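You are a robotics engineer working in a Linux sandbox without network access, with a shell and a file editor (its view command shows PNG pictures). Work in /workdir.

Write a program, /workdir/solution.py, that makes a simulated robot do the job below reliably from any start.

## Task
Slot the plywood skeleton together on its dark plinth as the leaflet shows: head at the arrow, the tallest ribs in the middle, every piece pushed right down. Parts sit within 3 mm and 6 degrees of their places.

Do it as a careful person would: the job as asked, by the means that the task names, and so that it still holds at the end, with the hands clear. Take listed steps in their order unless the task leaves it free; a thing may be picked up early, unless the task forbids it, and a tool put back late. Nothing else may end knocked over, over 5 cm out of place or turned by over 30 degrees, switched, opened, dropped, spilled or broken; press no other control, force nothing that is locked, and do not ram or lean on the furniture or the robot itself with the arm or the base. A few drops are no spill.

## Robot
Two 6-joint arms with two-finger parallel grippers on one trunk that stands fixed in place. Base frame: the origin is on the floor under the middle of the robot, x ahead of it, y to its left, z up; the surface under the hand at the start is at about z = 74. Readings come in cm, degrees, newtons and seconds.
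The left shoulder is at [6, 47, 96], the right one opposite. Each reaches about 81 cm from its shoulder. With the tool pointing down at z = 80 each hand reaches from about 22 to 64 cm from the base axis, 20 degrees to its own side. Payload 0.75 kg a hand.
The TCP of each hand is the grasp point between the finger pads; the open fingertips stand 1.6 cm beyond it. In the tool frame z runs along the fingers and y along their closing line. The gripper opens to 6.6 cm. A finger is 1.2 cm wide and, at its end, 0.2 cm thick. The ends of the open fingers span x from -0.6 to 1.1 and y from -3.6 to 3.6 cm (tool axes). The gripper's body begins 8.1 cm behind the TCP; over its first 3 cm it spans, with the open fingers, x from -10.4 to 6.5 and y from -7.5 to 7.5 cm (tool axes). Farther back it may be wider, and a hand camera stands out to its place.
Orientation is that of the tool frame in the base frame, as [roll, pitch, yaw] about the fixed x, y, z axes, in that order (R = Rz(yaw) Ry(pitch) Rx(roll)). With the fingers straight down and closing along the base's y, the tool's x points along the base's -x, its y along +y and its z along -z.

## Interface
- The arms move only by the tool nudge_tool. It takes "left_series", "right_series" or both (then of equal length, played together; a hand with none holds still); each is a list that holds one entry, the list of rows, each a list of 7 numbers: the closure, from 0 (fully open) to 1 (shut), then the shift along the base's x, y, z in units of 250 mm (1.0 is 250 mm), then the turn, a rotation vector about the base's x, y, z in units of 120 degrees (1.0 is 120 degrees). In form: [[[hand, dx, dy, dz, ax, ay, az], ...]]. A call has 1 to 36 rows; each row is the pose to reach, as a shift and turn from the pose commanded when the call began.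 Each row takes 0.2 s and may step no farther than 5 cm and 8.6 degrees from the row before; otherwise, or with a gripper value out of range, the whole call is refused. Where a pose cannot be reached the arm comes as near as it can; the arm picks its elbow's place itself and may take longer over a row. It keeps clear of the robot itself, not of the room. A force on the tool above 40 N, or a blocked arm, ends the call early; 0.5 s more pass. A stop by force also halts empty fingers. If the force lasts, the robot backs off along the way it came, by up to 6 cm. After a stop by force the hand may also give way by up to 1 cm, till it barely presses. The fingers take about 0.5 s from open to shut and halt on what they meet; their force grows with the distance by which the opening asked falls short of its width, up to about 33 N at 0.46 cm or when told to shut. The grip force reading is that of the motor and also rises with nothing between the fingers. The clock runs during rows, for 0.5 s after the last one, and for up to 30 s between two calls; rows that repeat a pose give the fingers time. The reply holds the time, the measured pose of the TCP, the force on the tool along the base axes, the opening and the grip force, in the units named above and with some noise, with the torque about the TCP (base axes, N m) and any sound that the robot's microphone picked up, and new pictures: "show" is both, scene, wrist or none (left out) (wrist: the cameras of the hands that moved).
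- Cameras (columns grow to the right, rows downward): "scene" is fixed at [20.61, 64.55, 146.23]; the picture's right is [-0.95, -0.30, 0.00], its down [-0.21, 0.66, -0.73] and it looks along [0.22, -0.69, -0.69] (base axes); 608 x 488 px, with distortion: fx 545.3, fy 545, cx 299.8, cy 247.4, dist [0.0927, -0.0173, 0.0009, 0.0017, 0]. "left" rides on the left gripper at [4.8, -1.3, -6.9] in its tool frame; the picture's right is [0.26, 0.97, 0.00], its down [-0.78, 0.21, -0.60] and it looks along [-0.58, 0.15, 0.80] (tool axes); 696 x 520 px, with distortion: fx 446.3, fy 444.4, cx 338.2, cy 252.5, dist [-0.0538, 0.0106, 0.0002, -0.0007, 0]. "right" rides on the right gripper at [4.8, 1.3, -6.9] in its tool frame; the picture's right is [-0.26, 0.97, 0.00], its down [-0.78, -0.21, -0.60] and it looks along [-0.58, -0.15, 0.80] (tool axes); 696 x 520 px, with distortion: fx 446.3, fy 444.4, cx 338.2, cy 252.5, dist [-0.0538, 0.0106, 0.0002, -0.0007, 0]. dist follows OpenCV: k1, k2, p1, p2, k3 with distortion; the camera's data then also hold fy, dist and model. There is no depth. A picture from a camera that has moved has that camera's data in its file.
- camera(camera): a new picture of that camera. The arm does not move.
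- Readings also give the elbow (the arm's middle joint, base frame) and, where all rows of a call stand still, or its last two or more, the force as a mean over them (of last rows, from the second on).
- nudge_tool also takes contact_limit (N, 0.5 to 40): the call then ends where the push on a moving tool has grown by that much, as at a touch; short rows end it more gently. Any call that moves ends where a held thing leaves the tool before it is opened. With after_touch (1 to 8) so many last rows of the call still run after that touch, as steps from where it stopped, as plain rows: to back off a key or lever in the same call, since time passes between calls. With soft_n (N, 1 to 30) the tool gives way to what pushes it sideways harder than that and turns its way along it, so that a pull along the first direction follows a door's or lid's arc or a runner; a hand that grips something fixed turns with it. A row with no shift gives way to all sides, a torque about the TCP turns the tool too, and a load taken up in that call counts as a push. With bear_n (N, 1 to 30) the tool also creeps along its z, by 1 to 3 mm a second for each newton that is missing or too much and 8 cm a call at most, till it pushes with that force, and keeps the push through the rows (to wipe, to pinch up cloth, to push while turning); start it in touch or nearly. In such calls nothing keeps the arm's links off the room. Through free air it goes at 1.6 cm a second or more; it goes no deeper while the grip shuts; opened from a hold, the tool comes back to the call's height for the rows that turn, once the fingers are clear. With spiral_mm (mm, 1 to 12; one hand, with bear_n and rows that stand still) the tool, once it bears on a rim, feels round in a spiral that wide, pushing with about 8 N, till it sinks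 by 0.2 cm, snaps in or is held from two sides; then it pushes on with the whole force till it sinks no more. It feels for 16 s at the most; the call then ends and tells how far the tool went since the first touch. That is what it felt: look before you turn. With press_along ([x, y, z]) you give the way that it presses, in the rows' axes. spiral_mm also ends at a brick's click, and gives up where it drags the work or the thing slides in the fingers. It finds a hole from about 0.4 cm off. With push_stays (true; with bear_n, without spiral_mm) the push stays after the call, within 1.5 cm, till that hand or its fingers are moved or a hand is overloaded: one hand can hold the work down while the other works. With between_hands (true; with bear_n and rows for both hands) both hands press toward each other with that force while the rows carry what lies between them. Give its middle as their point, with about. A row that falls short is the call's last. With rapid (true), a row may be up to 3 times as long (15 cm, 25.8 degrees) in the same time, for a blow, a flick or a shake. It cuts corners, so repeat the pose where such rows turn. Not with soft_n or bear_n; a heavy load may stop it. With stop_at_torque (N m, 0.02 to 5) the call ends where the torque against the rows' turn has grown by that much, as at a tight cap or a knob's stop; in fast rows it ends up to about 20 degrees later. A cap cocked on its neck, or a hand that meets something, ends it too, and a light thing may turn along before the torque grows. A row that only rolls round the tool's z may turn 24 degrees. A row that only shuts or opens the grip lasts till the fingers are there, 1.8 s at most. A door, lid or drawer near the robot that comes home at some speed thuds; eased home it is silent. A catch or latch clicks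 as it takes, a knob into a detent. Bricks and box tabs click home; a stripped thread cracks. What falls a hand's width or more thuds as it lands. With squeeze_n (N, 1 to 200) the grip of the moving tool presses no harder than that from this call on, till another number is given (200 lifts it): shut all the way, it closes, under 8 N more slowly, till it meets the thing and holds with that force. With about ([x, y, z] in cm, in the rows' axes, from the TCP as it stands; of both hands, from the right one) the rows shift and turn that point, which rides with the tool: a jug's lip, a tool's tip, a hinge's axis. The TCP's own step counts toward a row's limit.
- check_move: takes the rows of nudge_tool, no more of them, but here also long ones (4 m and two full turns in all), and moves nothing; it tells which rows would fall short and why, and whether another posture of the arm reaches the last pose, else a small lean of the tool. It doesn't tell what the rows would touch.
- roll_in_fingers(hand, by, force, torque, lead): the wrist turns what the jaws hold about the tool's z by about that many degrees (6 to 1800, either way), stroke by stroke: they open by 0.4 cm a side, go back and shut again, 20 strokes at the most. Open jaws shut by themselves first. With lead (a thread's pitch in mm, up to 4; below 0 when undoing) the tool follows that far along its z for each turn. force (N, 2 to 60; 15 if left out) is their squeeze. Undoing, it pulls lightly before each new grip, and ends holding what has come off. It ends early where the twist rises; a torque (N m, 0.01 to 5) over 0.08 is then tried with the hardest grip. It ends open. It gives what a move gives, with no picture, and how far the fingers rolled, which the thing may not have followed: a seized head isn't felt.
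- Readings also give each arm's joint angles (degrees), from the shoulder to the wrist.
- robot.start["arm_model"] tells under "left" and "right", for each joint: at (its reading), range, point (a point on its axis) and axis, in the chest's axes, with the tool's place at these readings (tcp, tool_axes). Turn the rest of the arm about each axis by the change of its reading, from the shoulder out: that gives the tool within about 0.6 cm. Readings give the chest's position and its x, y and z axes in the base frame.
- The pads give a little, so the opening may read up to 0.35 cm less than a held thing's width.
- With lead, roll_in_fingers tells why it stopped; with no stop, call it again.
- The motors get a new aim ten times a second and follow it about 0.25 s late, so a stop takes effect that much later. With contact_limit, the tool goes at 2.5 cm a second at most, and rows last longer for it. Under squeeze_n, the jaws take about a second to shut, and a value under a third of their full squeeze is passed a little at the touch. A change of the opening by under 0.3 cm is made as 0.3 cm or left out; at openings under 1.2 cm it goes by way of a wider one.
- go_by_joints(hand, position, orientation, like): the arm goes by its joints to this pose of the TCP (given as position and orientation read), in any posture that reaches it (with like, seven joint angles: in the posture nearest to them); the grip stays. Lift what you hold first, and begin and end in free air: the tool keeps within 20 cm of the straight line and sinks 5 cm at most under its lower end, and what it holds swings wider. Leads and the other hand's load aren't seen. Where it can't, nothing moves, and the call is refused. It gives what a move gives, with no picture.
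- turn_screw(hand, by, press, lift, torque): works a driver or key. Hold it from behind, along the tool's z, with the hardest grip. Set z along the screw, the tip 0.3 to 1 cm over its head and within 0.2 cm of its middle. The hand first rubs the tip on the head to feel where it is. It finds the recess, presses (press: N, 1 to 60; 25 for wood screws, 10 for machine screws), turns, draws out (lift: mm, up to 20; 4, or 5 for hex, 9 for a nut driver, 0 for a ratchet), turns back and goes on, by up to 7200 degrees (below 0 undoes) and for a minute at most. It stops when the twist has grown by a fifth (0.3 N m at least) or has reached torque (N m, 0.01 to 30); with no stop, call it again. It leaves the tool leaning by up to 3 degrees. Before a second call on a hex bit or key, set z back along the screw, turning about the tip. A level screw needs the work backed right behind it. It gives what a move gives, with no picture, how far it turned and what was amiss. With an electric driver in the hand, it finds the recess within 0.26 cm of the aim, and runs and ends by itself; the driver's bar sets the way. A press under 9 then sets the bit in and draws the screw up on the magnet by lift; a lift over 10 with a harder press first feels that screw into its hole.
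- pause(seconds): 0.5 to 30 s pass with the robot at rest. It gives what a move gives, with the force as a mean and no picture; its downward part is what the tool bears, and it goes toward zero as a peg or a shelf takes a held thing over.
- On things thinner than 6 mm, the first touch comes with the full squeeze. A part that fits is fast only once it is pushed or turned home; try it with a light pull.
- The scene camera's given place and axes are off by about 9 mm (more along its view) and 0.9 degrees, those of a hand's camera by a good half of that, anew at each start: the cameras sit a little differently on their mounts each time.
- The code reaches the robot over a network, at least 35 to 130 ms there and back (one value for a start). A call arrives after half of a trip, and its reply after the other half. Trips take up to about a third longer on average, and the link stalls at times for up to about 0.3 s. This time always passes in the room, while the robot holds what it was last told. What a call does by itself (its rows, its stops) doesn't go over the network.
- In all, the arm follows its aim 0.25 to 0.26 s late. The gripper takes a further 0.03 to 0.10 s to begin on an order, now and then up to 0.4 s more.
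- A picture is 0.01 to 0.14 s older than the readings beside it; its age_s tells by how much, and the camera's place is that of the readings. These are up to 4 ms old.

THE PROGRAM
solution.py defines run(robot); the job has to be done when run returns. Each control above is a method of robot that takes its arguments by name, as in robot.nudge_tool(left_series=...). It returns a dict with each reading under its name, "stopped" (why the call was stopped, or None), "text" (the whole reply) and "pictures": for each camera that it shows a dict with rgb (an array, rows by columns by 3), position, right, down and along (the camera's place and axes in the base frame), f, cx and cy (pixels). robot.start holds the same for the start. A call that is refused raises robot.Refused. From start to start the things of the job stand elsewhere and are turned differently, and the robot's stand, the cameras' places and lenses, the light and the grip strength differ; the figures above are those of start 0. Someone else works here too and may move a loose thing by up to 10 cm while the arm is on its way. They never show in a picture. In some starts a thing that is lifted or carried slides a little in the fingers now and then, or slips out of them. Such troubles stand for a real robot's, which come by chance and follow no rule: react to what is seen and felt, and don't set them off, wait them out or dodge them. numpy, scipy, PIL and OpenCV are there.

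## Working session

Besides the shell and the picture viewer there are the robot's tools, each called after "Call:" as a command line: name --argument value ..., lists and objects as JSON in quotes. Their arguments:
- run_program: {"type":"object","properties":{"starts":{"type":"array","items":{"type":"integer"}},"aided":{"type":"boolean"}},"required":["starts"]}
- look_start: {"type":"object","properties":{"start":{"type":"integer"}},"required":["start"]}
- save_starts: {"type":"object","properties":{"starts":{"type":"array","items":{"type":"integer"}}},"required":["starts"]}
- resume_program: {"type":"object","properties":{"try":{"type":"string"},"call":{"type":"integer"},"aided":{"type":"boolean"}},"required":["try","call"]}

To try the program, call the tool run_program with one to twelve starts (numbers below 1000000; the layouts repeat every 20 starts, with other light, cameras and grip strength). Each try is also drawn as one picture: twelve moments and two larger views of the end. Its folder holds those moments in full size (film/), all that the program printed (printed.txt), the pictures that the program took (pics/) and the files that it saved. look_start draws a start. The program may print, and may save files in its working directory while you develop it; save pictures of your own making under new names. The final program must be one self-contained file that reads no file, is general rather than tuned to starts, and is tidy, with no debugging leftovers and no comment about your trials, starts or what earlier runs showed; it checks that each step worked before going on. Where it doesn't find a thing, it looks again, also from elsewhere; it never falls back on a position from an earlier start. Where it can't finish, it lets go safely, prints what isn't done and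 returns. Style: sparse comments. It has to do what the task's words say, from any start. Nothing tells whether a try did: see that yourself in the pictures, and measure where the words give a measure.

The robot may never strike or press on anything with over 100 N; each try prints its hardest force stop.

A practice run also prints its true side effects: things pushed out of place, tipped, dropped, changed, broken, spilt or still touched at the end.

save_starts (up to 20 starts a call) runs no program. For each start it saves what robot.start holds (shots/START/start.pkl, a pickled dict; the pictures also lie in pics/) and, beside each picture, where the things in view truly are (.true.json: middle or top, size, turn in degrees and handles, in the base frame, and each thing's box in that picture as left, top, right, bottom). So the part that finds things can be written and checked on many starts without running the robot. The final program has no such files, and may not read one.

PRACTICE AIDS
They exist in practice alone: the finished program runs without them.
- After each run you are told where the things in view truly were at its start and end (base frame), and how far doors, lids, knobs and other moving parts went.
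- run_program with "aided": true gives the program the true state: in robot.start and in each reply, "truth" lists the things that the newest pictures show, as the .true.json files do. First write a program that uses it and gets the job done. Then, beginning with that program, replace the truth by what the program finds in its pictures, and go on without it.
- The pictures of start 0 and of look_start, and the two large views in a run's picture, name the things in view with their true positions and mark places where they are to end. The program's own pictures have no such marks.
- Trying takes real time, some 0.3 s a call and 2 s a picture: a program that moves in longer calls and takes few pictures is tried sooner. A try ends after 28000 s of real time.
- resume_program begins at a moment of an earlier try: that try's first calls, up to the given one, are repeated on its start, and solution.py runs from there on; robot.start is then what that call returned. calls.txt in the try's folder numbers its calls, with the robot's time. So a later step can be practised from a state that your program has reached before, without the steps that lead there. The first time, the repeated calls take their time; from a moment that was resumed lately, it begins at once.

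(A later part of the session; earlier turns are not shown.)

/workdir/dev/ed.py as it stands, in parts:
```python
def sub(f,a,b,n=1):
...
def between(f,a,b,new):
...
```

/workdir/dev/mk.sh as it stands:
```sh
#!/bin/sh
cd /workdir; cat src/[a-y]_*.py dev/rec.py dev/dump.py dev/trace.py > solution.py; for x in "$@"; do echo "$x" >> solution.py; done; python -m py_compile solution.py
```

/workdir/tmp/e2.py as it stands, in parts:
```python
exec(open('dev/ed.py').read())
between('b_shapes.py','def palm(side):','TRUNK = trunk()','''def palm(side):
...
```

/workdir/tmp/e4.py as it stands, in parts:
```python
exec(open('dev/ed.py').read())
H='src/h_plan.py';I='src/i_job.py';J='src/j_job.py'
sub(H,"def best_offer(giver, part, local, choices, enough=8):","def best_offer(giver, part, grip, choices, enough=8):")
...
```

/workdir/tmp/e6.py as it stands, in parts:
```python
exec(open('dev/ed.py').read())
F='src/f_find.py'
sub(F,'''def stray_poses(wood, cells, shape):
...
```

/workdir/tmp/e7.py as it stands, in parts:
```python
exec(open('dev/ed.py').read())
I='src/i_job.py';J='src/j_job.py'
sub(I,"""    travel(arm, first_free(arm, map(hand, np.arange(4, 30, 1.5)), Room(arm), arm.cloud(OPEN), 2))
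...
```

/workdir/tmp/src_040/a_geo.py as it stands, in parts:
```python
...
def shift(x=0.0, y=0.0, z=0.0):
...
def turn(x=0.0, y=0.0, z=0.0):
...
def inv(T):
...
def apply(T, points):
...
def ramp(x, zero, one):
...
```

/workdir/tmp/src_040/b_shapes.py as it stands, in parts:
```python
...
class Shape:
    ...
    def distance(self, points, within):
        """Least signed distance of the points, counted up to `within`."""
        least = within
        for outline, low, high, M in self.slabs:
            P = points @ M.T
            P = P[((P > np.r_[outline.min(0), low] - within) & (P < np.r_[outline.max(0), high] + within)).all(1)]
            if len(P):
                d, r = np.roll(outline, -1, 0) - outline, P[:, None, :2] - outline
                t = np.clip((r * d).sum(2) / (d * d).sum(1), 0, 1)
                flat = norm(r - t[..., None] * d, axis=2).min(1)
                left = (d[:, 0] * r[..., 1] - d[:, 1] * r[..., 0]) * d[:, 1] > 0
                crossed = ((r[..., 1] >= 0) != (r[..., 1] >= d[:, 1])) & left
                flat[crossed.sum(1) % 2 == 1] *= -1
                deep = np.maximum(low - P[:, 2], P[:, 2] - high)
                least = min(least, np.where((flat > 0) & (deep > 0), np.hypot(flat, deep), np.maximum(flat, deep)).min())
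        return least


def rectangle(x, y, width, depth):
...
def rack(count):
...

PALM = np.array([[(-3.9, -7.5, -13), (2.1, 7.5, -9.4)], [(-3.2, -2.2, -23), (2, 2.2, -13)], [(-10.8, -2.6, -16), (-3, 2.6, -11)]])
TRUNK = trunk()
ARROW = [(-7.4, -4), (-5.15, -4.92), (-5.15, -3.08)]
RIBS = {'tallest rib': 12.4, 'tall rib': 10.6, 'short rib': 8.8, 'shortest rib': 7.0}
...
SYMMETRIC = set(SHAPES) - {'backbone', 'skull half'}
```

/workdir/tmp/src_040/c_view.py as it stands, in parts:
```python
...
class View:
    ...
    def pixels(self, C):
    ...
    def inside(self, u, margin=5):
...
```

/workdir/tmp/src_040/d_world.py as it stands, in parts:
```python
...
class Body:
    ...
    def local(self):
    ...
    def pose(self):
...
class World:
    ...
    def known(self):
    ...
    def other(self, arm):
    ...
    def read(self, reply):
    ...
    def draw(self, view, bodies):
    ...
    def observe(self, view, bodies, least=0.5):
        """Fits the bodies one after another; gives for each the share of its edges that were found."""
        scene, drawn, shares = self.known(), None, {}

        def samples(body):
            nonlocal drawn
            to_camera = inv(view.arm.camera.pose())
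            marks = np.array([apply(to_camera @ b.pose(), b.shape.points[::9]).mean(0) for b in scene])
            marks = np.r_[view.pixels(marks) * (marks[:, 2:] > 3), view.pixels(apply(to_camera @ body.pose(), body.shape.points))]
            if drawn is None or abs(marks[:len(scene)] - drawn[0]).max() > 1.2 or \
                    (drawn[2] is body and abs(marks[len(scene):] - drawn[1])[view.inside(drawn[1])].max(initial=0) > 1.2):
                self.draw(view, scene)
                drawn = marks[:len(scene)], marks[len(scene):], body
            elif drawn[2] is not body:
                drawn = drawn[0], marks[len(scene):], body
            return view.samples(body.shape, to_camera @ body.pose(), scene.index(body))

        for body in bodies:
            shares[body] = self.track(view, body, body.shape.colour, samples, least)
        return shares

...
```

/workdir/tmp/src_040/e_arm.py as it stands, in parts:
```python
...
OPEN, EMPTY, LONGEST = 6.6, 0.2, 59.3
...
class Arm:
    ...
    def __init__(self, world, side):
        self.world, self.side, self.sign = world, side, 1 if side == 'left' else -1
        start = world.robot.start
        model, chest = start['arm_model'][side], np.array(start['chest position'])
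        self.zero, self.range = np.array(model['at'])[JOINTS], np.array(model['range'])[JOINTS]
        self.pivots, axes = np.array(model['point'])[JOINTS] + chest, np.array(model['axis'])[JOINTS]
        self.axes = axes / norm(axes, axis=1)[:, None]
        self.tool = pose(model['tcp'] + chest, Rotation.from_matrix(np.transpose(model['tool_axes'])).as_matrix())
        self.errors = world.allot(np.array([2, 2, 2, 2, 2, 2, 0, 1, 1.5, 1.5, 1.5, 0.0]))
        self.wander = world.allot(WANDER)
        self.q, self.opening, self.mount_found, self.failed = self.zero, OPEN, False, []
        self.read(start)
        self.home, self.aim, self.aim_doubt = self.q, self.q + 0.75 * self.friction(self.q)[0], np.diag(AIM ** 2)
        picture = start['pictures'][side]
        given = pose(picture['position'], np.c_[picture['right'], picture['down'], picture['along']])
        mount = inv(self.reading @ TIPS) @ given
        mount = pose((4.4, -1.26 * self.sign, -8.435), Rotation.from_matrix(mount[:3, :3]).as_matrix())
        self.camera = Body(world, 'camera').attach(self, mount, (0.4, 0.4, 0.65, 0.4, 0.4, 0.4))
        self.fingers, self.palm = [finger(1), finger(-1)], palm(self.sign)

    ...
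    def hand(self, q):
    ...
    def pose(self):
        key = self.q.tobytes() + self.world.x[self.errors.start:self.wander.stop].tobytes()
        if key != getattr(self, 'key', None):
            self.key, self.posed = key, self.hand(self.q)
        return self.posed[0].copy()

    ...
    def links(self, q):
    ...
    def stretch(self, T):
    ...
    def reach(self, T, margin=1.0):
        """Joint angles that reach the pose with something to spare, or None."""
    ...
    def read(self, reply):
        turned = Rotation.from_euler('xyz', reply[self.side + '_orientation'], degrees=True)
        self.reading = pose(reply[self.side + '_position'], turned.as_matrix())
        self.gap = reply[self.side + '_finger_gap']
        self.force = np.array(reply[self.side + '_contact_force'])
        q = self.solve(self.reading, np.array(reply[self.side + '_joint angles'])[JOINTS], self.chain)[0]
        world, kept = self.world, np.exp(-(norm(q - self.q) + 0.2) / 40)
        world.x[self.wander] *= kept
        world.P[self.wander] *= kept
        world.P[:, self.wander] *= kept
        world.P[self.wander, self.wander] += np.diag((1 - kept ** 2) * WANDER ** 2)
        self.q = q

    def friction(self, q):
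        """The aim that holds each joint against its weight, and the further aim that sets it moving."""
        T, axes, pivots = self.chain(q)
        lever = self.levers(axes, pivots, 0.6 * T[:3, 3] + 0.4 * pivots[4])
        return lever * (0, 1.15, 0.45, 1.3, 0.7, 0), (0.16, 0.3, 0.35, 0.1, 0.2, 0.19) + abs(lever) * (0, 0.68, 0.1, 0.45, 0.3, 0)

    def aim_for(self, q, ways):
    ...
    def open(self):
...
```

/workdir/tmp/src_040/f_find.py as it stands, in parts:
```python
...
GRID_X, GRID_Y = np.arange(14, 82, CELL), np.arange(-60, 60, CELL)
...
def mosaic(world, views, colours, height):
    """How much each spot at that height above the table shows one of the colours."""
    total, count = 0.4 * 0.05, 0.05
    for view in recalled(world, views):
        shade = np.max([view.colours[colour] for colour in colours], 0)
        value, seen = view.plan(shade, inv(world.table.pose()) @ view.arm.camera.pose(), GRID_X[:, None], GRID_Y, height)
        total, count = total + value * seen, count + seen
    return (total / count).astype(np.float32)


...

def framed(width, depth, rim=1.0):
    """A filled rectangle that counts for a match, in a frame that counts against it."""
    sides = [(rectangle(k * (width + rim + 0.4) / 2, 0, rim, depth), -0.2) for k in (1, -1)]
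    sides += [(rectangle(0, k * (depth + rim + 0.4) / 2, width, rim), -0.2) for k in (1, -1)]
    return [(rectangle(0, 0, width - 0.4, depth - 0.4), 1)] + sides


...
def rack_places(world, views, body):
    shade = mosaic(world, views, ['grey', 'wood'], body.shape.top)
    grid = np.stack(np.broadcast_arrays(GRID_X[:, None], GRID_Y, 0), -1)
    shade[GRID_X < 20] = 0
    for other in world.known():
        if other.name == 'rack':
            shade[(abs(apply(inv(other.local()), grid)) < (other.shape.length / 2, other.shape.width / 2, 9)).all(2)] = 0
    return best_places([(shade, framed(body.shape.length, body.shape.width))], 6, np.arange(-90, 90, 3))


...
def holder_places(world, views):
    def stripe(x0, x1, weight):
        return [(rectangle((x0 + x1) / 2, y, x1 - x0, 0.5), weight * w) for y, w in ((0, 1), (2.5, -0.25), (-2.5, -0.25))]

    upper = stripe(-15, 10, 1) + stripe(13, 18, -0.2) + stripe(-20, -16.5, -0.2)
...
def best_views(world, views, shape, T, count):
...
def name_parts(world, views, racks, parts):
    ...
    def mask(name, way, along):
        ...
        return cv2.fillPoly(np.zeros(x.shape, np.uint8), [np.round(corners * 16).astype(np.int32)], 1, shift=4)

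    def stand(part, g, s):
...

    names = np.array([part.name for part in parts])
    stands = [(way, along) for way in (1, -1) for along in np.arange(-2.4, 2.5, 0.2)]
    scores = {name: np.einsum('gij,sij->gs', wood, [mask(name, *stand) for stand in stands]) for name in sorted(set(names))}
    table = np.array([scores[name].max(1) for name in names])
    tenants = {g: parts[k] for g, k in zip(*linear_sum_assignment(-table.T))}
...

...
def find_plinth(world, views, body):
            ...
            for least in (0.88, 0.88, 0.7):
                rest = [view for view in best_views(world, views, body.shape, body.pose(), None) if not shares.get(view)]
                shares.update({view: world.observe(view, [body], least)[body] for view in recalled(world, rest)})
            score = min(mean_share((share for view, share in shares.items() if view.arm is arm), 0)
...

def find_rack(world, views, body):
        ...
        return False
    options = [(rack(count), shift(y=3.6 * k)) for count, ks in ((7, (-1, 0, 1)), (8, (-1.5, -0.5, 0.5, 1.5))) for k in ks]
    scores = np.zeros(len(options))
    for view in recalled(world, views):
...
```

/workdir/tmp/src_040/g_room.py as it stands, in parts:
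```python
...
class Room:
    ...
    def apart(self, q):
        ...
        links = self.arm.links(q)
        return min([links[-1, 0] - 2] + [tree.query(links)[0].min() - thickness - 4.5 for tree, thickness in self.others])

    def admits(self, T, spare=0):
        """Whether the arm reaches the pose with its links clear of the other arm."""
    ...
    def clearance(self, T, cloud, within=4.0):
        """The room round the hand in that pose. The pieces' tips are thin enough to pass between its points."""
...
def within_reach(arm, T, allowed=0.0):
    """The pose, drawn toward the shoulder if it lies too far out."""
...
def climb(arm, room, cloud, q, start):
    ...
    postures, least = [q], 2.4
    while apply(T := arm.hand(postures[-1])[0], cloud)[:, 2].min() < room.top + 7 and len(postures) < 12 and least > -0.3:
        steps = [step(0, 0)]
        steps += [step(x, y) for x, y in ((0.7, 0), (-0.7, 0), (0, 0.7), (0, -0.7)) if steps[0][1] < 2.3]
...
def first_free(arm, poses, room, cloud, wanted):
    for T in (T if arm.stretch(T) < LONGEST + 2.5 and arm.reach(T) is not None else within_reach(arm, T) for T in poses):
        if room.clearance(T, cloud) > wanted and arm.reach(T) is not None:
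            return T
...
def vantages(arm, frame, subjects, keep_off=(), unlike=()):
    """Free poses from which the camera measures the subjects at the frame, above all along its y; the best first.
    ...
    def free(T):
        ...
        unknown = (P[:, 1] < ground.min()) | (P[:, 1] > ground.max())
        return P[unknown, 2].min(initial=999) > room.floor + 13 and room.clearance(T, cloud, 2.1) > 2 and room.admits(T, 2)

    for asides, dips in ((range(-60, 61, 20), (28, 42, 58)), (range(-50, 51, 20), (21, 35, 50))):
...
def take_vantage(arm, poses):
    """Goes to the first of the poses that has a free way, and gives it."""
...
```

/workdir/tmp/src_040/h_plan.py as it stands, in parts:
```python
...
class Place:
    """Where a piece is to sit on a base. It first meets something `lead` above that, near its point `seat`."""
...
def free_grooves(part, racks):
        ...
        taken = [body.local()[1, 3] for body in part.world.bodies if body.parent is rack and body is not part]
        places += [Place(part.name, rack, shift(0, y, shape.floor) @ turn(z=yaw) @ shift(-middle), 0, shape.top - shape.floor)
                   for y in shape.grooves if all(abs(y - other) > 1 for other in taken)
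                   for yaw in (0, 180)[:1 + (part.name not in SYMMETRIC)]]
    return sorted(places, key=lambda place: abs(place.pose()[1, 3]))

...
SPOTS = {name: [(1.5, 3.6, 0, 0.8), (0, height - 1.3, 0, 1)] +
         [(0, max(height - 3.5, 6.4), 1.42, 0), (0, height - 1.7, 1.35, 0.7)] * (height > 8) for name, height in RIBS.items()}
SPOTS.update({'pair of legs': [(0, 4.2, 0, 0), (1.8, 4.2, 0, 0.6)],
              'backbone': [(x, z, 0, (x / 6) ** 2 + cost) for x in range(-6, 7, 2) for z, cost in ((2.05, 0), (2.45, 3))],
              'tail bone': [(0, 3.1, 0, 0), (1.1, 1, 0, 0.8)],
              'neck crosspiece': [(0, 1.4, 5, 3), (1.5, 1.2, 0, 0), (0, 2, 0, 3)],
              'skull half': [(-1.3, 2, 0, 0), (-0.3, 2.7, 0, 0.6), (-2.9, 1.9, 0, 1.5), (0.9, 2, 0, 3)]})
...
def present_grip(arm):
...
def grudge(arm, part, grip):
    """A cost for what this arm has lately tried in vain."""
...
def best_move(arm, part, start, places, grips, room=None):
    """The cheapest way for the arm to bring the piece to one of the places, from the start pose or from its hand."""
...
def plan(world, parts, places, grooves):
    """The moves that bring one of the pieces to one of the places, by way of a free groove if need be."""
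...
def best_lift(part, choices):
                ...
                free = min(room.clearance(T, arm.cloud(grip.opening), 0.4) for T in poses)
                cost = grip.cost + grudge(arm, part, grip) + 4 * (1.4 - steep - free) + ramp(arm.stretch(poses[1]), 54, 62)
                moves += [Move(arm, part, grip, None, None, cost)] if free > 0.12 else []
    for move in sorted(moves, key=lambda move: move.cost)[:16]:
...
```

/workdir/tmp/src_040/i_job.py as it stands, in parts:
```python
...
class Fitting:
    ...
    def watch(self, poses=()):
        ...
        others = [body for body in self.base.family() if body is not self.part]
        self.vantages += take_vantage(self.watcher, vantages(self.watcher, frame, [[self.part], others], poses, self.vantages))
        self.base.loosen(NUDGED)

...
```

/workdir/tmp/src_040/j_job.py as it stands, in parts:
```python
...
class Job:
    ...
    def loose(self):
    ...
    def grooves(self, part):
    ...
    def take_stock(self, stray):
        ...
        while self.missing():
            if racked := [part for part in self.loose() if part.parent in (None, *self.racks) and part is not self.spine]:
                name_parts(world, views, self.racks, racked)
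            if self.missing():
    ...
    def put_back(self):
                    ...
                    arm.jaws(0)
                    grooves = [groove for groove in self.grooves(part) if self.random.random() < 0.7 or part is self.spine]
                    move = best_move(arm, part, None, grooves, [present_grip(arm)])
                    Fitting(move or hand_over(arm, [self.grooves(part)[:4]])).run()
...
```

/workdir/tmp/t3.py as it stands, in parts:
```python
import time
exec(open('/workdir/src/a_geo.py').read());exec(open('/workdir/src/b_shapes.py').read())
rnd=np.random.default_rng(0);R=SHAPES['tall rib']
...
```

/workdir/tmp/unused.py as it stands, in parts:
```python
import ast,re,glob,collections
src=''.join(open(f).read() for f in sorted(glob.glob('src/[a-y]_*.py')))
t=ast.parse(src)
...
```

```bash
cd /workdir; cat > tmp/e41.py <<'EOF'
exec(open('dev/ed.py').read())
sub('src/b_shapes.py', """                least = min(least, np.where((flat > 0) & (deep > 0), np.hypot(flat, deep), np.maximum(flat, deep)).min())
""", """                outside = (flat > 0) & (deep > 0)
                least = min(least, np.where(outside, np.hypot(flat, deep), np.maximum(flat, deep)).min())
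""")
sub('src/b_shapes.py', """PALM = np.array([[(-3.9, -7.5, -13), (2.1, 7.5, -9.4)], [(-3.2, -2.2, -23), (2, 2.2, -13)], [(-10.8, -2.6, -16), (-3, 2.6, -11)]])
""", """PALM = np.array([[(-3.9, -7.5, -13), (2.1, 7.5, -9.4)], [(-3.2, -2.2, -23), (2, 2.2, -13)],
                 [(-10.8, -2.6, -16), (-3, 2.6, -11)]])
""")
between('src/d_world.py', "        scene, drawn, shares = self.known(), None, {}\n", "        for body in bodies:\n            shares[body]", '''        scene, drawn, shares = self.known(), None, {}

        def samples(body):
            nonlocal drawn
            to_camera = inv(view.arm.camera.pose())
            middles = np.array([apply(to_camera @ b.pose(), b.shape.points[::9]).mean(0) for b in scene])
            middles = view.pixels(middles) * (middles[:, 2:] > 3)
            outline = view.pixels(apply(to_camera @ body.pose(), body.shape.points))
            if drawn and drawn[2] is not body:
                drawn = drawn[0], outline, body
            if not drawn or abs(np.r_[middles - drawn[0], (outline - drawn[1])[view.inside(drawn[1])]]).max() > 1.2:
                self.draw(view, scene)
                drawn = middles, outline, body
            return view.samples(body.shape, to_camera @ body.pose(), scene.index(body))

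''')
sub('src/e_arm.py', """        return lever * (0, 1.15, 0.45, 1.3, 0.7, 0), (0.16, 0.3, 0.35, 0.1, 0.2, 0.19) + abs(lever) * (0, 0.68, 0.1, 0.45, 0.3, 0)
""", """        slack = (0.16, 0.3, 0.35, 0.1, 0.2, 0.19) + abs(lever) * (0, 0.68, 0.1, 0.45, 0.3, 0)
        return lever * (0, 1.15, 0.45, 1.3, 0.7, 0), slack
""")
sub('src/e_arm.py', """        self.force = np.array(reply[self.side + '_contact_force'])
""", "")
sub('src/e_arm.py', "if key != getattr(self, 'key', None):", "if key != self.key:")
sub('src/e_arm.py', """        self.q, self.opening, self.mount_found, self.failed = self.zero, OPEN, False, []
""", """        self.q, self.opening, self.mount_found, self.failed = self.zero, OPEN, False, []
        self.key = self.posed = self.view = None
""")
sub('src/f_find.py', """        value, seen = view.plan(shade, inv(world.table.pose()) @ view.arm.camera.pose(), GRID_X[:, None], GRID_Y, height)
""", """        camera = inv(world.table.pose()) @ view.arm.camera.pose()
        value, seen = view.plan(shade, camera, GRID_X[:, None], GRID_Y, height)
""")
sub('src/f_find.py', """            shade[(abs(apply(inv(other.local()), grid)) < (other.shape.length / 2, other.shape.width / 2, 9)).all(2)] = 0
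""", """            extent = other.shape.length / 2, other.shape.width / 2, 9
            shade[(abs(apply(inv(other.local()), grid)) < extent).all(2)] = 0
""")
sub('src/f_find.py', """        return [(rectangle((x0 + x1) / 2, y, x1 - x0, 0.5), weight * w) for y, w in ((0, 1), (2.5, -0.25), (-2.5, -0.25))]
""", """        lanes = (0, 1), (2.5, -0.25), (-2.5, -0.25)
        return [(rectangle((x0 + x1) / 2, y, x1 - x0, 0.5), weight * share) for y, share in lanes]
""")
sub('src/f_find.py', """    scores = {name: np.einsum('gij,sij->gs', wood, [mask(name, *stand) for stand in stands]) for name in sorted(set(names))}
""", """    scores = {name: np.einsum('gij,sij->gs', wood, [mask(name, *s) for s in stands]) for name in sorted(set(names))}
""")
sub('src/f_find.py', """                rest = [view for view in best_views(world, views, body.shape, body.pose(), None) if not shares.get(view)]
""", """                ranked = best_views(world, views, body.shape, body.pose(), len(views))
                rest = [view for view in ranked if not shares.get(view)]
""")
sub('src/f_find.py', """    options = [(rack(count), shift(y=3.6 * k)) for count, ks in ((7, (-1, 0, 1)), (8, (-1.5, -0.5, 0.5, 1.5))) for k in ks]
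""", """    options = [(rack(7), shift(y=3.6 * k)) for k in (-1, 0, 1)]
    options += [(rack(8), shift(y=3.6 * k)) for k in (-1.5, -0.5, 0.5, 1.5)]
""")
sub('src/f_find.py', '''def framed(width, depth, rim=1.0):
    """A filled rectangle that counts for a match, in a frame that counts against it."""
    sides = [(rectangle(k * (width + rim + 0.4) / 2, 0, rim, depth), -0.2) for k in (1, -1)]
    sides += [(rectangle(0, k * (depth + rim + 0.4) / 2, width, rim), -0.2) for k in (1, -1)]
''', '''def framed(width, depth):
    """A filled rectangle that counts for a match, in a frame that counts against it."""
    sides = [(rectangle(k * (width / 2 + 0.7), 0, 1, depth), -0.2) for k in (1, -1)]
    sides += [(rectangle(0, k * (depth / 2 + 0.7), width, 1), -0.2) for k in (1, -1)]
''')
sub('src/g_room.py', """        return min([links[-1, 0] - 2] + [tree.query(links)[0].min() - thickness - 4.5 for tree, thickness in self.others])
""", """        gaps = [tree.query(links)[0].min() - thickness - 4.5 for tree, thickness in self.others]
        return min([links[-1, 0] - 2] + gaps)
""")
sub('src/g_room.py', """    while apply(T := arm.hand(postures[-1])[0], cloud)[:, 2].min() < room.top + 7 and len(postures) < 12 and least > -0.3:
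""", """    while len(postures) < 12 and least > -0.3:
        T = arm.hand(postures[-1])[0]
        if apply(T, cloud)[:, 2].min() >= room.top + 7:
            break
""")
sub('src/g_room.py', """    for T in (T if arm.stretch(T) < LONGEST + 2.5 and arm.reach(T) is not None else within_reach(arm, T) for T in poses):
""", """    for T in (within_reach(arm, T) if arm.reach(T) is None else T for T in poses):
""")
sub('src/g_room.py', """        return P[unknown, 2].min(initial=999) > room.floor + 13 and room.clearance(T, cloud, 2.1) > 2 and room.admits(T, 2)
""", """        high = (P[unknown, 2] > room.floor + 13).all()
        return high and room.clearance(T, cloud, 2.1) > 2 and room.admits(T, 2)
""")
sub('src/h_plan.py', """        places += [Place(part.name, rack, shift(0, y, shape.floor) @ turn(z=yaw) @ shift(-middle), 0, shape.top - shape.floor)
                   for y in shape.grooves if all(abs(y - other) > 1 for other in taken)
                   for yaw in (0, 180)[:1 + (part.name not in SYMMETRIC)]]
""", """        poses = [shift(0, y, shape.floor) @ turn(z=yaw) @ shift(-middle)
                 for y in shape.grooves if all(abs(y - other) > 1 for other in taken)
                 for yaw in (0, 180)[:1 + (part.name not in SYMMETRIC)]]
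        places += [Place(part.name, rack, T, 0, shape.top - shape.floor) for T in poses]
""")
sub('src/h_plan.py', """         [(0, max(height - 3.5, 6.4), 1.42, 0), (0, height - 1.7, 1.35, 0.7)] * (height > 8) for name, height in RIBS.items()}
""", """         [(0, max(height - 3.5, 6.4), 1.42, 0), (0, height - 1.7, 1.35, 0.7)] * (height > 8)
         for name, height in RIBS.items()}
""")
sub('src/h_plan.py', """              'backbone': [(x, z, 0, (x / 6) ** 2 + cost) for x in range(-6, 7, 2) for z, cost in ((2.05, 0), (2.45, 3))],
""", """              'backbone': [(x, z, 0, (x / 6) ** 2 + cost)
                           for x in range(-6, 7, 2) for z, cost in ((2.05, 0), (2.45, 3))],
""")
sub('src/h_plan.py', """                cost = grip.cost + grudge(arm, part, grip) + 4 * (1.4 - steep - free) + ramp(arm.stretch(poses[1]), 54, 62)
""", """                strain = ramp(arm.stretch(poses[1]), 54, 62)
                cost = grip.cost + grudge(arm, part, grip) + 4 * (1.4 - steep - free) + strain
""")
sub('src/i_job.py', """        self.vantages += take_vantage(self.watcher, vantages(self.watcher, frame, [[self.part], others], poses, self.vantages))
""", """        options = vantages(self.watcher, frame, [[self.part], others], poses, self.vantages)
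        self.vantages += take_vantage(self.watcher, options)
""")
sub('src/j_job.py', """            if racked := [part for part in self.loose() if part.parent in (None, *self.racks) and part is not self.spine]:
""", """            racked = [part for part in self.loose() if part.parent in (None, *self.racks) and part is not self.spine]
            if racked:
""")
sub('src/j_job.py', """                    grooves = [groove for groove in self.grooves(part) if self.random.random() < 0.7 or part is self.spine]
""", """                    grooves = [place for place in self.grooves(part) if self.random.random() < 0.7 or part is self.spine]
""")
EOF
cat dev/ed.py; python tmp/e41.py; grep -nE '^.{121,}$' src/*.py | cut -c1-220; sed -n 100,130p src/d_world.py; tail -c 200 src/h_plan.py | cat -A | tail -4;  tail -c 200 src/i_job.py | cat -A | tail -4; grep -n "force" dev/trace.py dev/dump.py dev/rec.py dev/kin.py dev/kin2.py dev/state.py | head
```

```text
def sub(f,a,b,n=1):
    f='/workdir/src/'+f if '/' not in f else f
    s=open(f).read();assert s.count(a)>=1,(f,a);assert n==0 or s.count(a)==1,('many',f,a);open(f,'w').write(s.replace(a,b))
def between(f,a,b,new):
    f='/workdir/src/'+f if '/' not in f else f
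    s=open(f).read();i=s.index(a);j=s.index(b,i) if b else len(s);open(f,'w').write(s[:i]+new+s[j:])
src/j_job.py:129:                    grooves = [place for place in self.grooves(part) if self.random.random() < 0.7 or part is self.spine]
    def relative(self, body, other):
        """How the state moves the body against the other one, along the body's axes."""
        return adjoint(inv(body.pose())) @ (body.jacobian() - other.jacobian())

    def observe(self, view, bodies, least=0.5):
        """Fits the bodies one after another; gives for each the share of its edges that were found."""
        scene, drawn, shares = self.known(), None, {}

        def samples(body):
            nonlocal drawn
            to_camera = inv(view.arm.camera.pose())
            middles = np.array([apply(to_camera @ b.pose(), b.shape.points[::9]).mean(0) for b in scene])
            middles = view.pixels(middles) * (middles[:, 2:] > 3)
            outline = view.pixels(apply(to_camera @ body.pose(), body.shape.points))
            if drawn and drawn[2] is not body:
                drawn = drawn[0], outline, body
            if not drawn or abs(np.r_[middles - drawn[0], (outline - drawn[1])[view.inside(drawn[1])]]).max() > 1.2:
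                self.draw(view, scene)
                drawn = middles, outline, body
            return view.samples(body.shape, to_camera @ body.pose(), scene.index(body))

        for body in bodies:
            shares[body] = self.track(view, body, body.shape.colour, samples, least)
        return shares

    def evidence(self, view, body, shape, local=np.eye(4)):
        """How many of the shape's edge points show and how many are missing, if it stood there in the body's place."""
        to_camera = inv(view.arm.camera.pose())
        items = [(shape, body.pose() @ local)] + [(b.shape, b.pose()) for b in self.known() if b is not body]
        items = [(shape, to_camera @ T) for shape, T in items + view.arm.pieces() + self.other(view.arm).pieces()]
        view.render(items)
ove.cost < best[0] and (offer := best_offer(move.arm, part, move.grip, choices, 2)):$
            best = min(best, (move.cost + 0.3 * offer[1].cost, move), key=lambda item: item[0])$
    return best[1]$
                    return self.let_go()$
            finally:$
                self.withdraw()$
        raise Trouble(f'the {self.part.name} does not go in')$
```

```bash
cd /workdir; cat > tmp/e42.py <<'EOF'
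exec(open('dev/ed.py').read())
sub('src/j_job.py', """                    grooves = [place for place in self.grooves(part) if self.random.random() < 0.7 or part is self.spine]
                    move = best_move(arm, part, None, grooves, [present_grip(arm)])
""", """                    some = [place for place in self.grooves(part) if self.random.random() < 0.7 or part is self.spine]
                    move = best_move(arm, part, None, some, [present_grip(arm)])
""")
import glob
fs=sorted(glob.glob('src/[a-y]_*.py'))
for f in fs:
    s=open(f).read().rstrip('\n')+('\n' if f==fs[-1] else '\n\n\n')
    open(f,'w').write(s)
EOF
python tmp/e42.py; cat src/[a-y]_*.py > tmp/clean.py; python -m py_compile tmp/clean.py; python -m pyflakes tmp/clean.py 2>&1 | head; python -m pycodestyle --max-line-length=120 tmp/clean.py 2>&1 | head; grep -n -B3 -A1 '^# -----' tmp/clean.py | head -80; python tmp/unused.py; (time python dev/kin.py 3 7) 2>&1 | tail -8
```

```text
python3.13: No module named pyflakes
python3.13: No module named pycodestyle
20-    """A step did not work."""
21-
22-
23:# ---------------------------------------------------------------- poses
24-
--
94-    return np.clip((x - zero) / (one - zero), 0, 1)
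95-
96-
97:# ---------------------------------------------------------------- shapes
98-
--
290-SYMMETRIC = set(SHAPES) - {'backbone', 'skull half'}
291-
292-
293:# ---------------------------------------------------------------- pictures
294-
--
460-        return self.at(array, u), self.inside(u) & (C[..., 2] > 3) & self.at(self.free, u)
461-
462-
463:# ---------------------------------------------------------------- what is known
464-
--
657-        return self.track(view, arm, 'black', samples, 0.45)
658-
659-
660:# ---------------------------------------------------------------- arms
661-
--
894-    return pose(p) @ turn(z=yaw) @ turn(y=-tilt) @ DOWN
895-
896-
897:# ---------------------------------------------------------------- finding things
898-
--
1236-    return True
1237-
1238-
1239:# ---------------------------------------------------------------- ways through the room
1240-
--
1469-    return []
1470-
1471-
1472:# ---------------------------------------------------------------- places and grips
1473-
--
1707-    return best[1]
1708-
1709-
1710:# ---------------------------------------------------------------- taking and fitting pieces
1711-
--
1969-        raise Trouble(f'the {self.part.name} does not go in')
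1970-
1971-
1972:# ---------------------------------------------------------------- the job
1973-
unused __init__
unused _
always passed vantages unlike
always passed above aside
always passed above lean
3 29s ok picks 18 low 0.67 pair of legs Rf(0.0,4.2)t10=0.2 
7 31s ok picks 18 low 0.65 pair of legs Lf(0.0,4.2)t20=0.6 

real	1m0.022s
user	1m1.514s
sys	0m0.104s
```

```bash
cd /workdir; dev/mk.sh "SALT=100;DROPS=2;TRIES=7" "$(cat dev/x_drop.py)"; tail -20 solution.py
```

```text
        robot.now = next(e[2] for e in robot.old[::-1] if 'left_position' in e[2])
    try: _run(robot)
    except Exception: _print(traceback.format_exc().splitlines()[-1]); traceback.print_exc(file=LOG)
    finally: _print('real %.0f cpu %.0f' % (time.time() - t, time.process_time()), ' '.join('%s%d' % tuple(x) for x in Dbg.tries))
import sys
REPLAY = RESUME = ()
SALT=100;DROPS=2;TRIES=7
@wrap(Fitting, 'arrive')
def _(old, f):
    if not hasattr(Dbg, 'rnd'):
        Dbg.rnd = np.random.default_rng(int(os.getcwd().split('start')[-1]) + SALT); Dbg.drops = set(Dbg.rnd.choice(16, DROPS, replace=False))
    k = sum(bool(p.part) for p in Dbg.job.places)
    if k not in Dbg.drops: return old(f)
    Dbg.drops.remove(k); arm = f.arm
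    above = first_free(arm, [f.hand(f.lead + h, *f.slant) for h in np.arange(1.5, 30)], Room(arm, alone=True), arm.cloud(), 0.9)
    make_way(arm, [above]); path = free_way(arm, above); n = int(len(path) * Dbg.rnd.uniform(0, 1))
    if n: arm.glide(path[:n])
    print('TESTDROP', f.part.name, F(f.part.pose()[:3, 3], 0))
    arm.jaws(arm.gap + 1.2); arm.play([arm.aim] * 3); arm.jaws(0)
    raise Trouble('test drop stayed in the fingers')
```

Call:
run_program --starts '[1,2,6,8,13,16,18]'

```text
start 1: the program ran to its end; ended at 730 s after 238 calls; force stops 0; side effects: dn rib3 is still touched; dn back is still touched; picture: runs/041_start1/film.png
truly, at the start (base frame, cm): dark plinth middle [42.8, -9.0, 74.7], turned -87.0 degrees; pair of legs middle [27.5, -5.7, 78.0], turned -92.0 degrees; pair of legs middle [28.4, -13.0, 78.0], turned -90.0 degrees; backbone middle [53.8, -4.4, 77.0], turned -95.0 degrees; shortest rib middle [28.0, 12.3, 78.0], turned -92.0 degrees; short rib middle [28.4, -27.4, 78.9], turned -90.0 degrees; tall rib middle [27.7, 1.5, 79.8], turned -92.0 degrees; tallest rib middle [28.2, 19.5, 80.7], turned -92.0 degrees; tallest rib middle [28.4, -20.2, 80.7], turned -90.0 degrees; tall rib middle [28.3, -31.0, 79.8], turned -90.0 degrees; short rib middle [27.8, 5.1, 78.9], turned -92.0 degrees; shortest rib middle [27.6, -2.1, 78.0], turned -92.0 degrees; tail bone middle [28.1, 15.9, 76.5], turned -92.0 degrees; tail bone middle [28.4, -23.8, 76.5], turned -90.0 degrees; neck crosspiece middle [28.4, -16.6, 75.9], turned -90.0 degrees; skull half middle [27.9, 8.7, 76.3], turned -2.0 degrees
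truly, at the end (base frame, cm): dark plinth middle [42.8, -9.0, 74.7], turned -87.0 degrees; pair of legs middle [42.4, 0.0, 78.0], turned -87.0 degrees; pair of legs middle [43.3, -18.0, 78.0], turned -87.0 degrees; backbone middle [42.9, -10.2, 80.9], turned -87.0 degrees; shortest rib middle [28.0, 12.3, 78.0], turned -92.0 degrees; short rib middle [28.4, -27.4, 78.9], turned -90.0 degrees; tall rib middle [27.5, 1.5, 79.8], turned -92.0 degrees; tallest rib middle [39.0, -3.4, 77.0], turned 90.0 degrees; tallest rib middle [43.0, -10.0, 84.2], turned -87.0 degrees; tall rib middle [28.3, -31.0, 79.8], turned -90.0 degrees; short rib middle [27.8, 5.1, 78.9], turned -92.0 degrees; shortest rib middle [27.6, -2.1, 78.0], turned -92.0 degrees; tail bone middle [28.1, 15.9, 76.5], turned -92.0 degrees; tail bone middle [28.4, -23.8, 76.5], turned -90.0 degrees; neck crosspiece middle [28.4, -16.6, 75.9], turned -90.0 degrees; skull half middle [27.9, 8.7, 76.3], turned -2.0 degrees
153 TESTDROP tallest rib 43 -2 86
156 Trouble: the tallest rib slipped out of the fingers.
204 Trouble: the right arm finds no free way.
206 Trouble while putting back: the right arm finds no free way.
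208 Trouble while putting back: the right arm finds no free way.
210 Trouble while putting back: the right arm finds no free way.
210 Trouble: the right arm finds no free way.
212 Trouble while putting back: the right arm finds no free way.
214 Trouble while putting back: the right arm finds no free way.
216 Trouble while putting back: the right arm finds no free way.
216 Trouble: the right arm finds no free way.
218 Trouble while putting back: the right arm finds no free way.
220 Trouble while putting back: the right arm finds no free way.
222 Trouble while putting back: the right arm finds no free way.
222 Trouble: the right arm finds no free way.
224 Trouble while putting back: the right arm finds no free way.
226 Trouble while putting back: the right arm finds no free way.
228 Trouble while putting back: the right arm finds no free way.
228 Trouble: the right arm finds no free way.
230 Trouble while putting back: the right arm finds no free way.
232 Trouble while putting back: the right arm finds no free way.
234 Trouble while putting back: the right arm finds no free way.
234 Trouble: the right arm finds no free way.
236 Trouble while putting back: the right arm finds no free way.
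238 Trouble while putting back: the right arm finds no free way.
238 Trouble while leaving: the right arm finds no free way.
238 Trouble while leaving: the right arm finds no free way.
238 Not done: still to be fitted: tallest rib, tall rib, tall rib, short rib, short rib, shortest rib, shortest rib, tail bone, tail bone, neck crosspiece, skull half, skull half.
real 1165 cpu 418 p1 p1 b1 A1 A0

start 2: the program ran to its end; ended at 1298 s after 716 calls; force stops 0; side effects: none; picture: runs/041_start2/film.png
truly, at the start (base frame, cm): dark plinth middle [51.9, -4.1, 74.7], turned -89.0 degrees; pair of legs middle [36.8, -6.5, 78.0], turned -90.0 degrees; pair of legs middle [37.6, -12.2, 78.0], turned -86.0 degrees; backbone middle [63.2, -8.5, 77.0], turned -83.0 degrees; shortest rib middle [36.8, 11.5, 78.0], turned -90.0 degrees; short rib middle [38.6, -26.6, 78.9], turned -86.0 degrees; tall rib middle [36.8, 0.7, 79.8], turned -90.0 degrees; tallest rib middle [36.8, 18.7, 80.7], turned -90.0 degrees; tallest rib middle [38.1, -19.4, 80.7], turned -86.0 degrees; tall rib middle [38.8, -30.2, 79.8], turned -86.0 degrees; short rib middle [36.8, 4.3, 78.9], turned -90.0 degrees; shortest rib middle [36.8, -2.9, 78.0], turned -90.0 degrees; tail bone middle [36.8, 15.1, 76.5], turned -90.0 degrees; tail bone middle [38.4, -23.0, 76.5], turned -86.0 degrees; neck crosspiece middle [37.9, -15.8, 75.9], turned -86.0 degrees; skull half middle [36.8, 7.9, 76.3], turned 0.0 degrees
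truly, at the end (base frame, cm): dark plinth middle [51.9, -4.1, 74.7], turned -89.0 degrees; pair of legs middle [51.7, 4.9, 78.0], turned -88.0 degrees; pair of legs middle [52.1, -13.1, 78.0], turned -89.0 degrees; backbone middle [51.9, -5.3, 80.8], turned -88.0 degrees; shortest rib middle [51.7, 2.9, 81.5], turned -88.0 degrees; short rib middle [51.8, 0.9, 82.4], turned -87.0 degrees; tall rib middle [52.0, -7.1, 83.3], turned -89.0 degrees; tallest rib middle [51.9, -3.1, 84.2], turned -89.0 degrees; tallest rib middle [51.9, -5.1, 84.2], turned -89.0 degrees; tall rib middle [51.8, -1.1, 83.3], turned 91.0 degrees; short rib middle [52.0, -9.1, 82.4], turned -88.0 degrees; shortest rib middle [52.1, -11.1, 81.5], turned -88.0 degrees; tail bone middle [52.2, -15.7, 81.2], turned -88.0 degrees; tail bone middle [52.3, -18.1, 80.2], turned -89.0 degrees; neck crosspiece middle [51.5, 9.3, 82.6], turned -86.0 degrees; skull half middle [50.0, 10.4, 83.3], turned -86.0 degrees
100 TESTDROP backbone 52 -4 85
103 Trouble: the backbone slipped out of the fingers.
231 TESTDROP tall rib 39 -30 85
234 Trouble: the tall rib slipped out of the fingers.
716 The skeleton is complete.
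real 1410 cpu 276 p1 p1 b0 A1 A1 B1 B0 B1 C1 C1 D1 D1 t1 t1 t1 n1 n1 s1 s1 s1

start 6: the program ran to its end; ended at 1392 s after 775 calls; force stops 0; side effects: none; picture: runs/041_start6/film.png
truly, at the start (base frame, cm): dark plinth middle [48.3, -4.2, 74.7], turned -85.0 degrees; pair of legs middle [33.5, 0.4, 78.0], turned -95.0 degrees; pair of legs middle [33.2, -9.5, 78.0], turned -94.0 degrees; backbone middle [59.2, -3.1, 77.0], turned -84.0 degrees; shortest rib middle [34.9, 18.3, 78.0], turned -95.0 degrees; short rib middle [32.2, -23.9, 78.9], turned -94.0 degrees; tall rib middle [34.0, 7.5, 79.8], turned -95.0 degrees; tallest rib middle [35.5, 25.5, 80.7], turned -95.0 degrees; tallest rib middle [32.7, -16.7, 80.7], turned -94.0 degrees; tall rib middle [31.9, -27.5, 79.8], turned -94.0 degrees; short rib middle [34.3, 11.1, 78.9], turned -95.0 degrees; shortest rib middle [33.7, 3.9, 78.0], turned -95.0 degrees; tail bone middle [35.2, 21.9, 76.5], turned -95.0 degrees; tail bone middle [32.4, -20.3, 76.5], turned -94.0 degrees; neck crosspiece middle [32.9, -13.1, 75.9], turned -94.0 degrees; skull half middle [34.6, 14.7, 76.3], turned -5.0 degrees
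truly, at the end (base frame, cm): dark plinth middle [48.3, -4.2, 74.7], turned -85.0 degrees; pair of legs middle [47.4, 4.8, 78.0], turned -85.0 degrees; pair of legs middle [49.2, -13.1, 78.0], turned -84.0 degrees; backbone middle [48.4, -5.3, 80.8], turned -84.0 degrees; shortest rib middle [47.6, 2.8, 81.5], turned -85.0 degrees; short rib middle [48.8, -9.1, 82.4], turned -84.0 degrees; tall rib middle [48.6, -7.1, 83.3], turned -84.0 degrees; tallest rib middle [48.2, -3.1, 84.2], turned -85.0 degrees; tallest rib middle [48.4, -5.1, 84.2], turned -84.0 degrees; tall rib middle [48.0, -1.2, 83.3], turned -84.0 degrees; short rib middle [47.8, 0.8, 82.4], turned -85.0 degrees; shortest rib middle [49.0, -11.1, 81.5], turned -84.0 degrees; tail bone middle [49.4, -15.7, 81.2], turned -84.0 degrees; tail bone middle [49.7, -18.1, 80.2], turned -84.0 degrees; neck crosspiece middle [47.0, 9.2, 82.6], turned -84.0 degrees; skull half middle [45.5, 10.3, 83.3], turned -84.0 degrees
284 TESTDROP short rib 35 11 79
287 Trouble: the short rib slipped out of the fingers.
637 TESTDROP skull half 37 -18 79
640 Trouble: the skull half slipped out of the fingers.
775 The skeleton is complete.
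real 1414 cpu 258 p1 p1 b1 A1 A1 B1 B1 C1 C0 C1 D1 D1 t'1 t1 t1 n1 n1 s1 s0 s1 s1

start 8: the program ran to its end; ended at 1342 s after 772 calls; force stops 0; side effects: none; picture: runs/041_start8/film.png
truly, at the start (base frame, cm): dark plinth middle [43.3, 5.8, 74.7], turned -97.0 degrees; pair of legs middle [26.5, 12.1, 78.0], turned -93.0 degrees; pair of legs middle [27.0, 3.8, 78.0], turned -85.0 degrees; backbone middle [56.4, 4.8, 77.0], turned -87.0 degrees; shortest rib middle [27.5, 30.0, 78.0], turned -93.0 degrees; short rib middle [28.1, -10.5, 78.9], turned -85.0 degrees; tall rib middle [26.9, 19.3, 79.8], turned -93.0 degrees; tallest rib middle [27.8, 37.2, 80.7], turned -93.0 degrees; tallest rib middle [27.5, -3.4, 80.7], turned -85.0 degrees; tall rib middle [28.4, -14.1, 79.8], turned -85.0 degrees; short rib middle [27.1, 22.8, 78.9], turned -93.0 degrees; shortest rib middle [26.7, 15.7, 78.0], turned -93.0 degrees; tail bone middle [27.6, 33.6, 76.5], turned -93.0 degrees; tail bone middle [27.8, -7.0, 76.5], turned -85.0 degrees; neck crosspiece middle [27.2, 0.2, 75.9], turned -85.0 degrees; skull half middle [27.2, 26.4, 76.3], turned -3.0 degrees
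truly, at the end (base frame, cm): dark plinth middle [43.3, 5.8, 74.7], turned -97.0 degrees; pair of legs middle [44.4, 14.7, 78.0], turned -97.0 degrees; pair of legs middle [42.3, -3.1, 78.0], turned -97.0 degrees; backbone middle [43.2, 4.6, 80.8], turned -96.0 degrees; shortest rib middle [44.1, 12.8, 81.5], turned -96.0 degrees; short rib middle [42.8, 0.8, 82.4], turned -96.0 degrees; tall rib middle [43.7, 8.8, 83.3], turned -97.0 degrees; tallest rib middle [43.2, 4.8, 84.2], turned -96.0 degrees; tallest rib middle [43.5, 6.8, 84.2], turned -96.0 degrees; tall rib middle [43.0, 2.8, 83.3], turned -97.0 degrees; short rib middle [43.9, 10.8, 82.4], turned -96.0 degrees; shortest rib middle [42.6, -1.2, 81.5], turned 84.0 degrees; tail bone middle [42.0, -5.7, 81.2], turned -97.0 degrees; tail bone middle [41.8, -8.1, 80.2], turned -97.0 degrees; neck crosspiece middle [44.8, 19.1, 82.6], turned -99.0 degrees; skull half middle [46.4, 20.1, 83.3], turned -99.0 degrees
48 TESTDROP pair of legs 27 12 78
51 Trouble: the pair of legs slipped out of the fingers.
569 TESTDROP neck crosspiece 28 0 88
572 Trouble: the neck crosspiece slipped out of the fingers.
772 The skeleton is complete.
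real 1410 cpu 274 p0 p1 p1 b1 A1 A1 B1 B1 C1 C1 D1 D1 D1 t1 t1 t1 n0 n1 s1 s1 s1

start 13: the program ran to its end; ended at 1378 s after 819 calls; force stops 0; side effects: none; picture: runs/041_start13/film.png
truly, at the start (base frame, cm): dark plinth middle [48.2, 7.3, 74.7], turned -98.0 degrees; pair of legs middle [32.0, 6.2, 78.0], turned -89.0 degrees; pair of legs middle [32.3, 0.5, 78.0], turned -92.0 degrees; backbone middle [59.3, 7.6, 77.0], turned -92.0 degrees; shortest rib middle [31.6, 24.2, 78.0], turned -89.0 degrees; short rib middle [31.9, -13.9, 78.9], turned -92.0 degrees; tall rib middle [31.8, 13.4, 79.8], turned -89.0 degrees; tallest rib middle [31.4, 31.4, 80.7], turned -89.0 degrees; tallest rib middle [32.1, -6.7, 80.7], turned -92.0 degrees; tall rib middle [31.8, -17.5, 79.8], turned -92.0 degrees; short rib middle [31.7, 17.0, 78.9], turned -89.0 degrees; shortest rib middle [31.9, 9.8, 78.0], turned -89.0 degrees; tail bone middle [31.5, 27.8, 76.5], turned -89.0 degrees; tail bone middle [32.0, -10.3, 76.5], turned -92.0 degrees; neck crosspiece middle [32.2, -3.1, 75.9], turned -92.0 degrees; skull half middle [31.6, 20.6, 76.3], turned 1.0 degrees
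truly, at the end (base frame, cm): dark plinth middle [48.2, 7.3, 74.7], turned -98.0 degrees; pair of legs middle [47.0, -1.6, 78.0], turned -97.0 degrees; pair of legs middle [49.4, 16.2, 78.0], turned -97.0 degrees; backbone middle [48.0, 6.1, 80.8], turned -98.0 degrees; shortest rib middle [47.2, 0.4, 81.5], turned -98.0 degrees; short rib middle [47.5, 2.3, 82.4], turned -98.0 degrees; tall rib middle [48.6, 10.3, 83.3], turned -98.0 degrees; tallest rib middle [48.3, 8.3, 84.2], turned -98.0 degrees; tallest rib middle [48.0, 6.3, 84.2], turned -98.0 degrees; tall rib middle [47.8, 4.3, 83.3], turned -98.0 degrees; short rib middle [48.8, 12.3, 82.4], turned -98.0 degrees; shortest rib middle [49.1, 14.2, 81.5], turned -98.0 degrees; tail bone middle [46.6, -4.2, 81.2], turned -98.0 degrees; tail bone middle [46.3, -6.6, 80.2], turned -98.0 degrees; neck crosspiece middle [50.0, 20.6, 82.6], turned -98.0 degrees; skull half middle [48.8, 22.0, 83.3], turned -98.0 degrees
78 TESTDROP pair of legs 32 5 78
81 Trouble: test drop stayed in the fingers.
241 TESTDROP tallest rib 41 1 86
244 Trouble: the tallest rib slipped out of the fingers.
819 The skeleton is complete.
real 1514 cpu 297 p1 p0 p1 p1 b1 A1 A0 A1 B1 B1 C1 C1 D'1 D1 t1 t1 t'1 n1 s1 s2 s1

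start 16: the program ran to its end; ended at 940 s after 346 calls; force stops 0; side effects: none; picture: runs/041_start16/film.png
truly, at the start (base frame, cm): dark plinth middle [42.6, -4.6, 74.7], turned -100.0 degrees; pair of legs middle [27.9, 6.4, 78.0], turned -87.0 degrees; pair of legs middle [28.2, -4.8, 78.0], turned -94.0 degrees; backbone middle [54.4, 0.1, 77.0], turned -97.0 degrees; shortest rib middle [26.9, 24.4, 78.0], turned -87.0 degrees; short rib middle [27.1, -19.1, 78.9], turned -94.0 degrees; tall rib middle [27.5, 13.6, 79.8], turned -87.0 degrees; tallest rib middle [26.5, 31.6, 80.7], turned -87.0 degrees; tallest rib middle [27.6, -12.0, 80.7], turned -94.0 degrees; tall rib middle [26.8, -22.7, 79.8], turned -94.0 degrees; short rib middle [27.3, 17.2, 78.9], turned -87.0 degrees; shortest rib middle [27.7, 10.0, 78.0], turned -87.0 degrees; tail bone middle [26.7, 28.0, 76.5], turned -87.0 degrees; tail bone middle [27.4, -15.6, 76.5], turned -94.0 degrees; neck crosspiece middle [27.9, -8.4, 75.9], turned -94.0 degrees; skull half middle [27.0, 20.8, 76.3], turned 3.0 degrees
truly, at the end (base frame, cm): dark plinth middle [42.6, -4.6, 74.7], turned -100.0 degrees; pair of legs middle [44.2, 4.2, 78.0], turned -100.0 degrees; pair of legs middle [41.1, -13.5, 78.0], turned -100.0 degrees; backbone middle [57.3, -0.4, 75.8], turned -95.0 degrees; shortest rib middle [26.9, 24.4, 78.0], turned -87.0 degrees; short rib middle [27.1, -19.2, 78.9], turned -94.0 degrees; tall rib middle [27.5, 13.6, 79.8], turned -87.0 degrees; tallest rib middle [26.5, 31.6, 80.7], turned -87.0 degrees; tallest rib middle [27.6, -12.0, 80.7], turned -94.0 degrees; tall rib middle [26.8, -22.7, 79.8], turned -94.0 degrees; short rib middle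 [27.3, 17.2, 78.9], turned -87.0 degrees; shortest rib middle [27.7, 10.0, 78.0], turned -87.0 degrees; tail bone middle [26.7, 28.0, 76.5], turned -87.0 degrees; tail bone middle [27.4, -15.6, 76.5], turned -94.0 degrees; neck crosspiece middle [27.9, -8.4, 75.9], turned -94.0 degrees; skull half middle [27.0, 20.8, 76.3], turned 3.0 degrees
102 Trouble: the right arm was stopped in row 6 (right hand): the held thing left the tool; the commanded pose is now the measured one.
103 Trouble while putting back: the backbone slipped out of the fingers.
145 Trouble: the backbone was not found.
185 Trouble: the backbone was not found.
225 Trouble: the backbone was not found.
265 Trouble: no arm can pick up the backbone as it lies.
305 Trouble: the backbone was not found.
345 Trouble: no arm can pick up the backbone as it lies.
346 Not done: still to be fitted: backbone, tallest rib, tallest rib, tall rib, tall rib, short rib, short rib, shortest rib, shortest rib, tail bone, tail bone, neck crosspiece, skull half, skull half.
real 1483 cpu 618 p1 p1 b0

start 18: the program ran to its end; ended at 1431 s after 824 calls; force stops 0; side effects: none; picture: runs/041_start18/film.png
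truly, at the start (base frame, cm): dark plinth middle [47.5, 2.0, 74.7], turned -98.0 degrees; pair of legs middle [32.2, 8.5, 78.0], turned -90.0 degrees; pair of legs middle [32.2, 0.4, 78.0], turned -91.0 degrees; backbone middle [59.3, 3.3, 77.0], turned -93.0 degrees; shortest rib middle [32.2, 26.5, 78.0], turned -90.0 degrees; short rib middle [31.9, -14.0, 78.9], turned -91.0 degrees; tall rib middle [32.2, 15.7, 79.8], turned -90.0 degrees; tallest rib middle [32.2, 33.7, 80.7], turned -90.0 degrees; tallest rib middle [32.1, -6.8, 80.7], turned -91.0 degrees; tall rib middle [31.8, -17.6, 79.8], turned -91.0 degrees; short rib middle [32.2, 19.3, 78.9], turned -90.0 degrees; shortest rib middle [32.2, 12.1, 78.0], turned -90.0 degrees; tail bone middle [32.2, 30.1, 76.5], turned -90.0 degrees; tail bone middle [32.0, -10.4, 76.5], turned -91.0 degrees; neck crosspiece middle [32.1, -3.2, 75.9], turned -91.0 degrees; skull half middle [32.1, 22.9, 76.3], turned 0.0 degrees
truly, at the end (base frame, cm): dark plinth middle [47.5, 2.0, 74.7], turned -98.0 degrees; pair of legs middle [46.3, -6.9, 78.0], turned -98.0 degrees; pair of legs middle [48.8, 10.9, 78.0], turned -98.0 degrees; backbone middle [47.4, 0.8, 80.8], turned -98.0 degrees; shortest rib middle [46.6, -4.9, 81.5], turned -98.0 degrees; short rib middle [46.9, -2.9, 82.4], turned -98.0 degrees; tall rib middle [47.2, -0.9, 83.3], turned -98.0 degrees; tallest rib middle [47.7, 3.0, 84.2], turned -98.0 degrees; tallest rib middle [47.5, 1.0, 84.2], turned -98.0 degrees; tall rib middle [48.0, 5.0, 83.3], turned -98.0 degrees; short rib middle [48.3, 7.0, 82.4], turned -98.0 degrees; shortest rib middle [48.5, 9.0, 81.5], turned -98.0 degrees; tail bone middle [46.0, -9.5, 81.2], turned -97.0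 degrees; tail bone middle [45.7, -11.8, 80.2], turned -98.0 degrees; neck crosspiece middle [49.4, 15.3, 82.6], turned -98.0 degrees; skull half middle [48.2, 16.7, 83.3], turned -98.0 degrees
183 TESTDROP tall rib 32 -18 85
186 Trouble: the tall rib slipped out of the fingers.
627 TESTDROP skull half 33 23 85
630 Trouble: the skull half slipped out of the fingers.
824 The skeleton is complete.
real 1520 cpu 307 p1 p1 b1 A1 A1 B0 B1 B1 C1 C1 D1 D1 t''1 t1 t1 n1 s0 s1 s1 s1 s1
```

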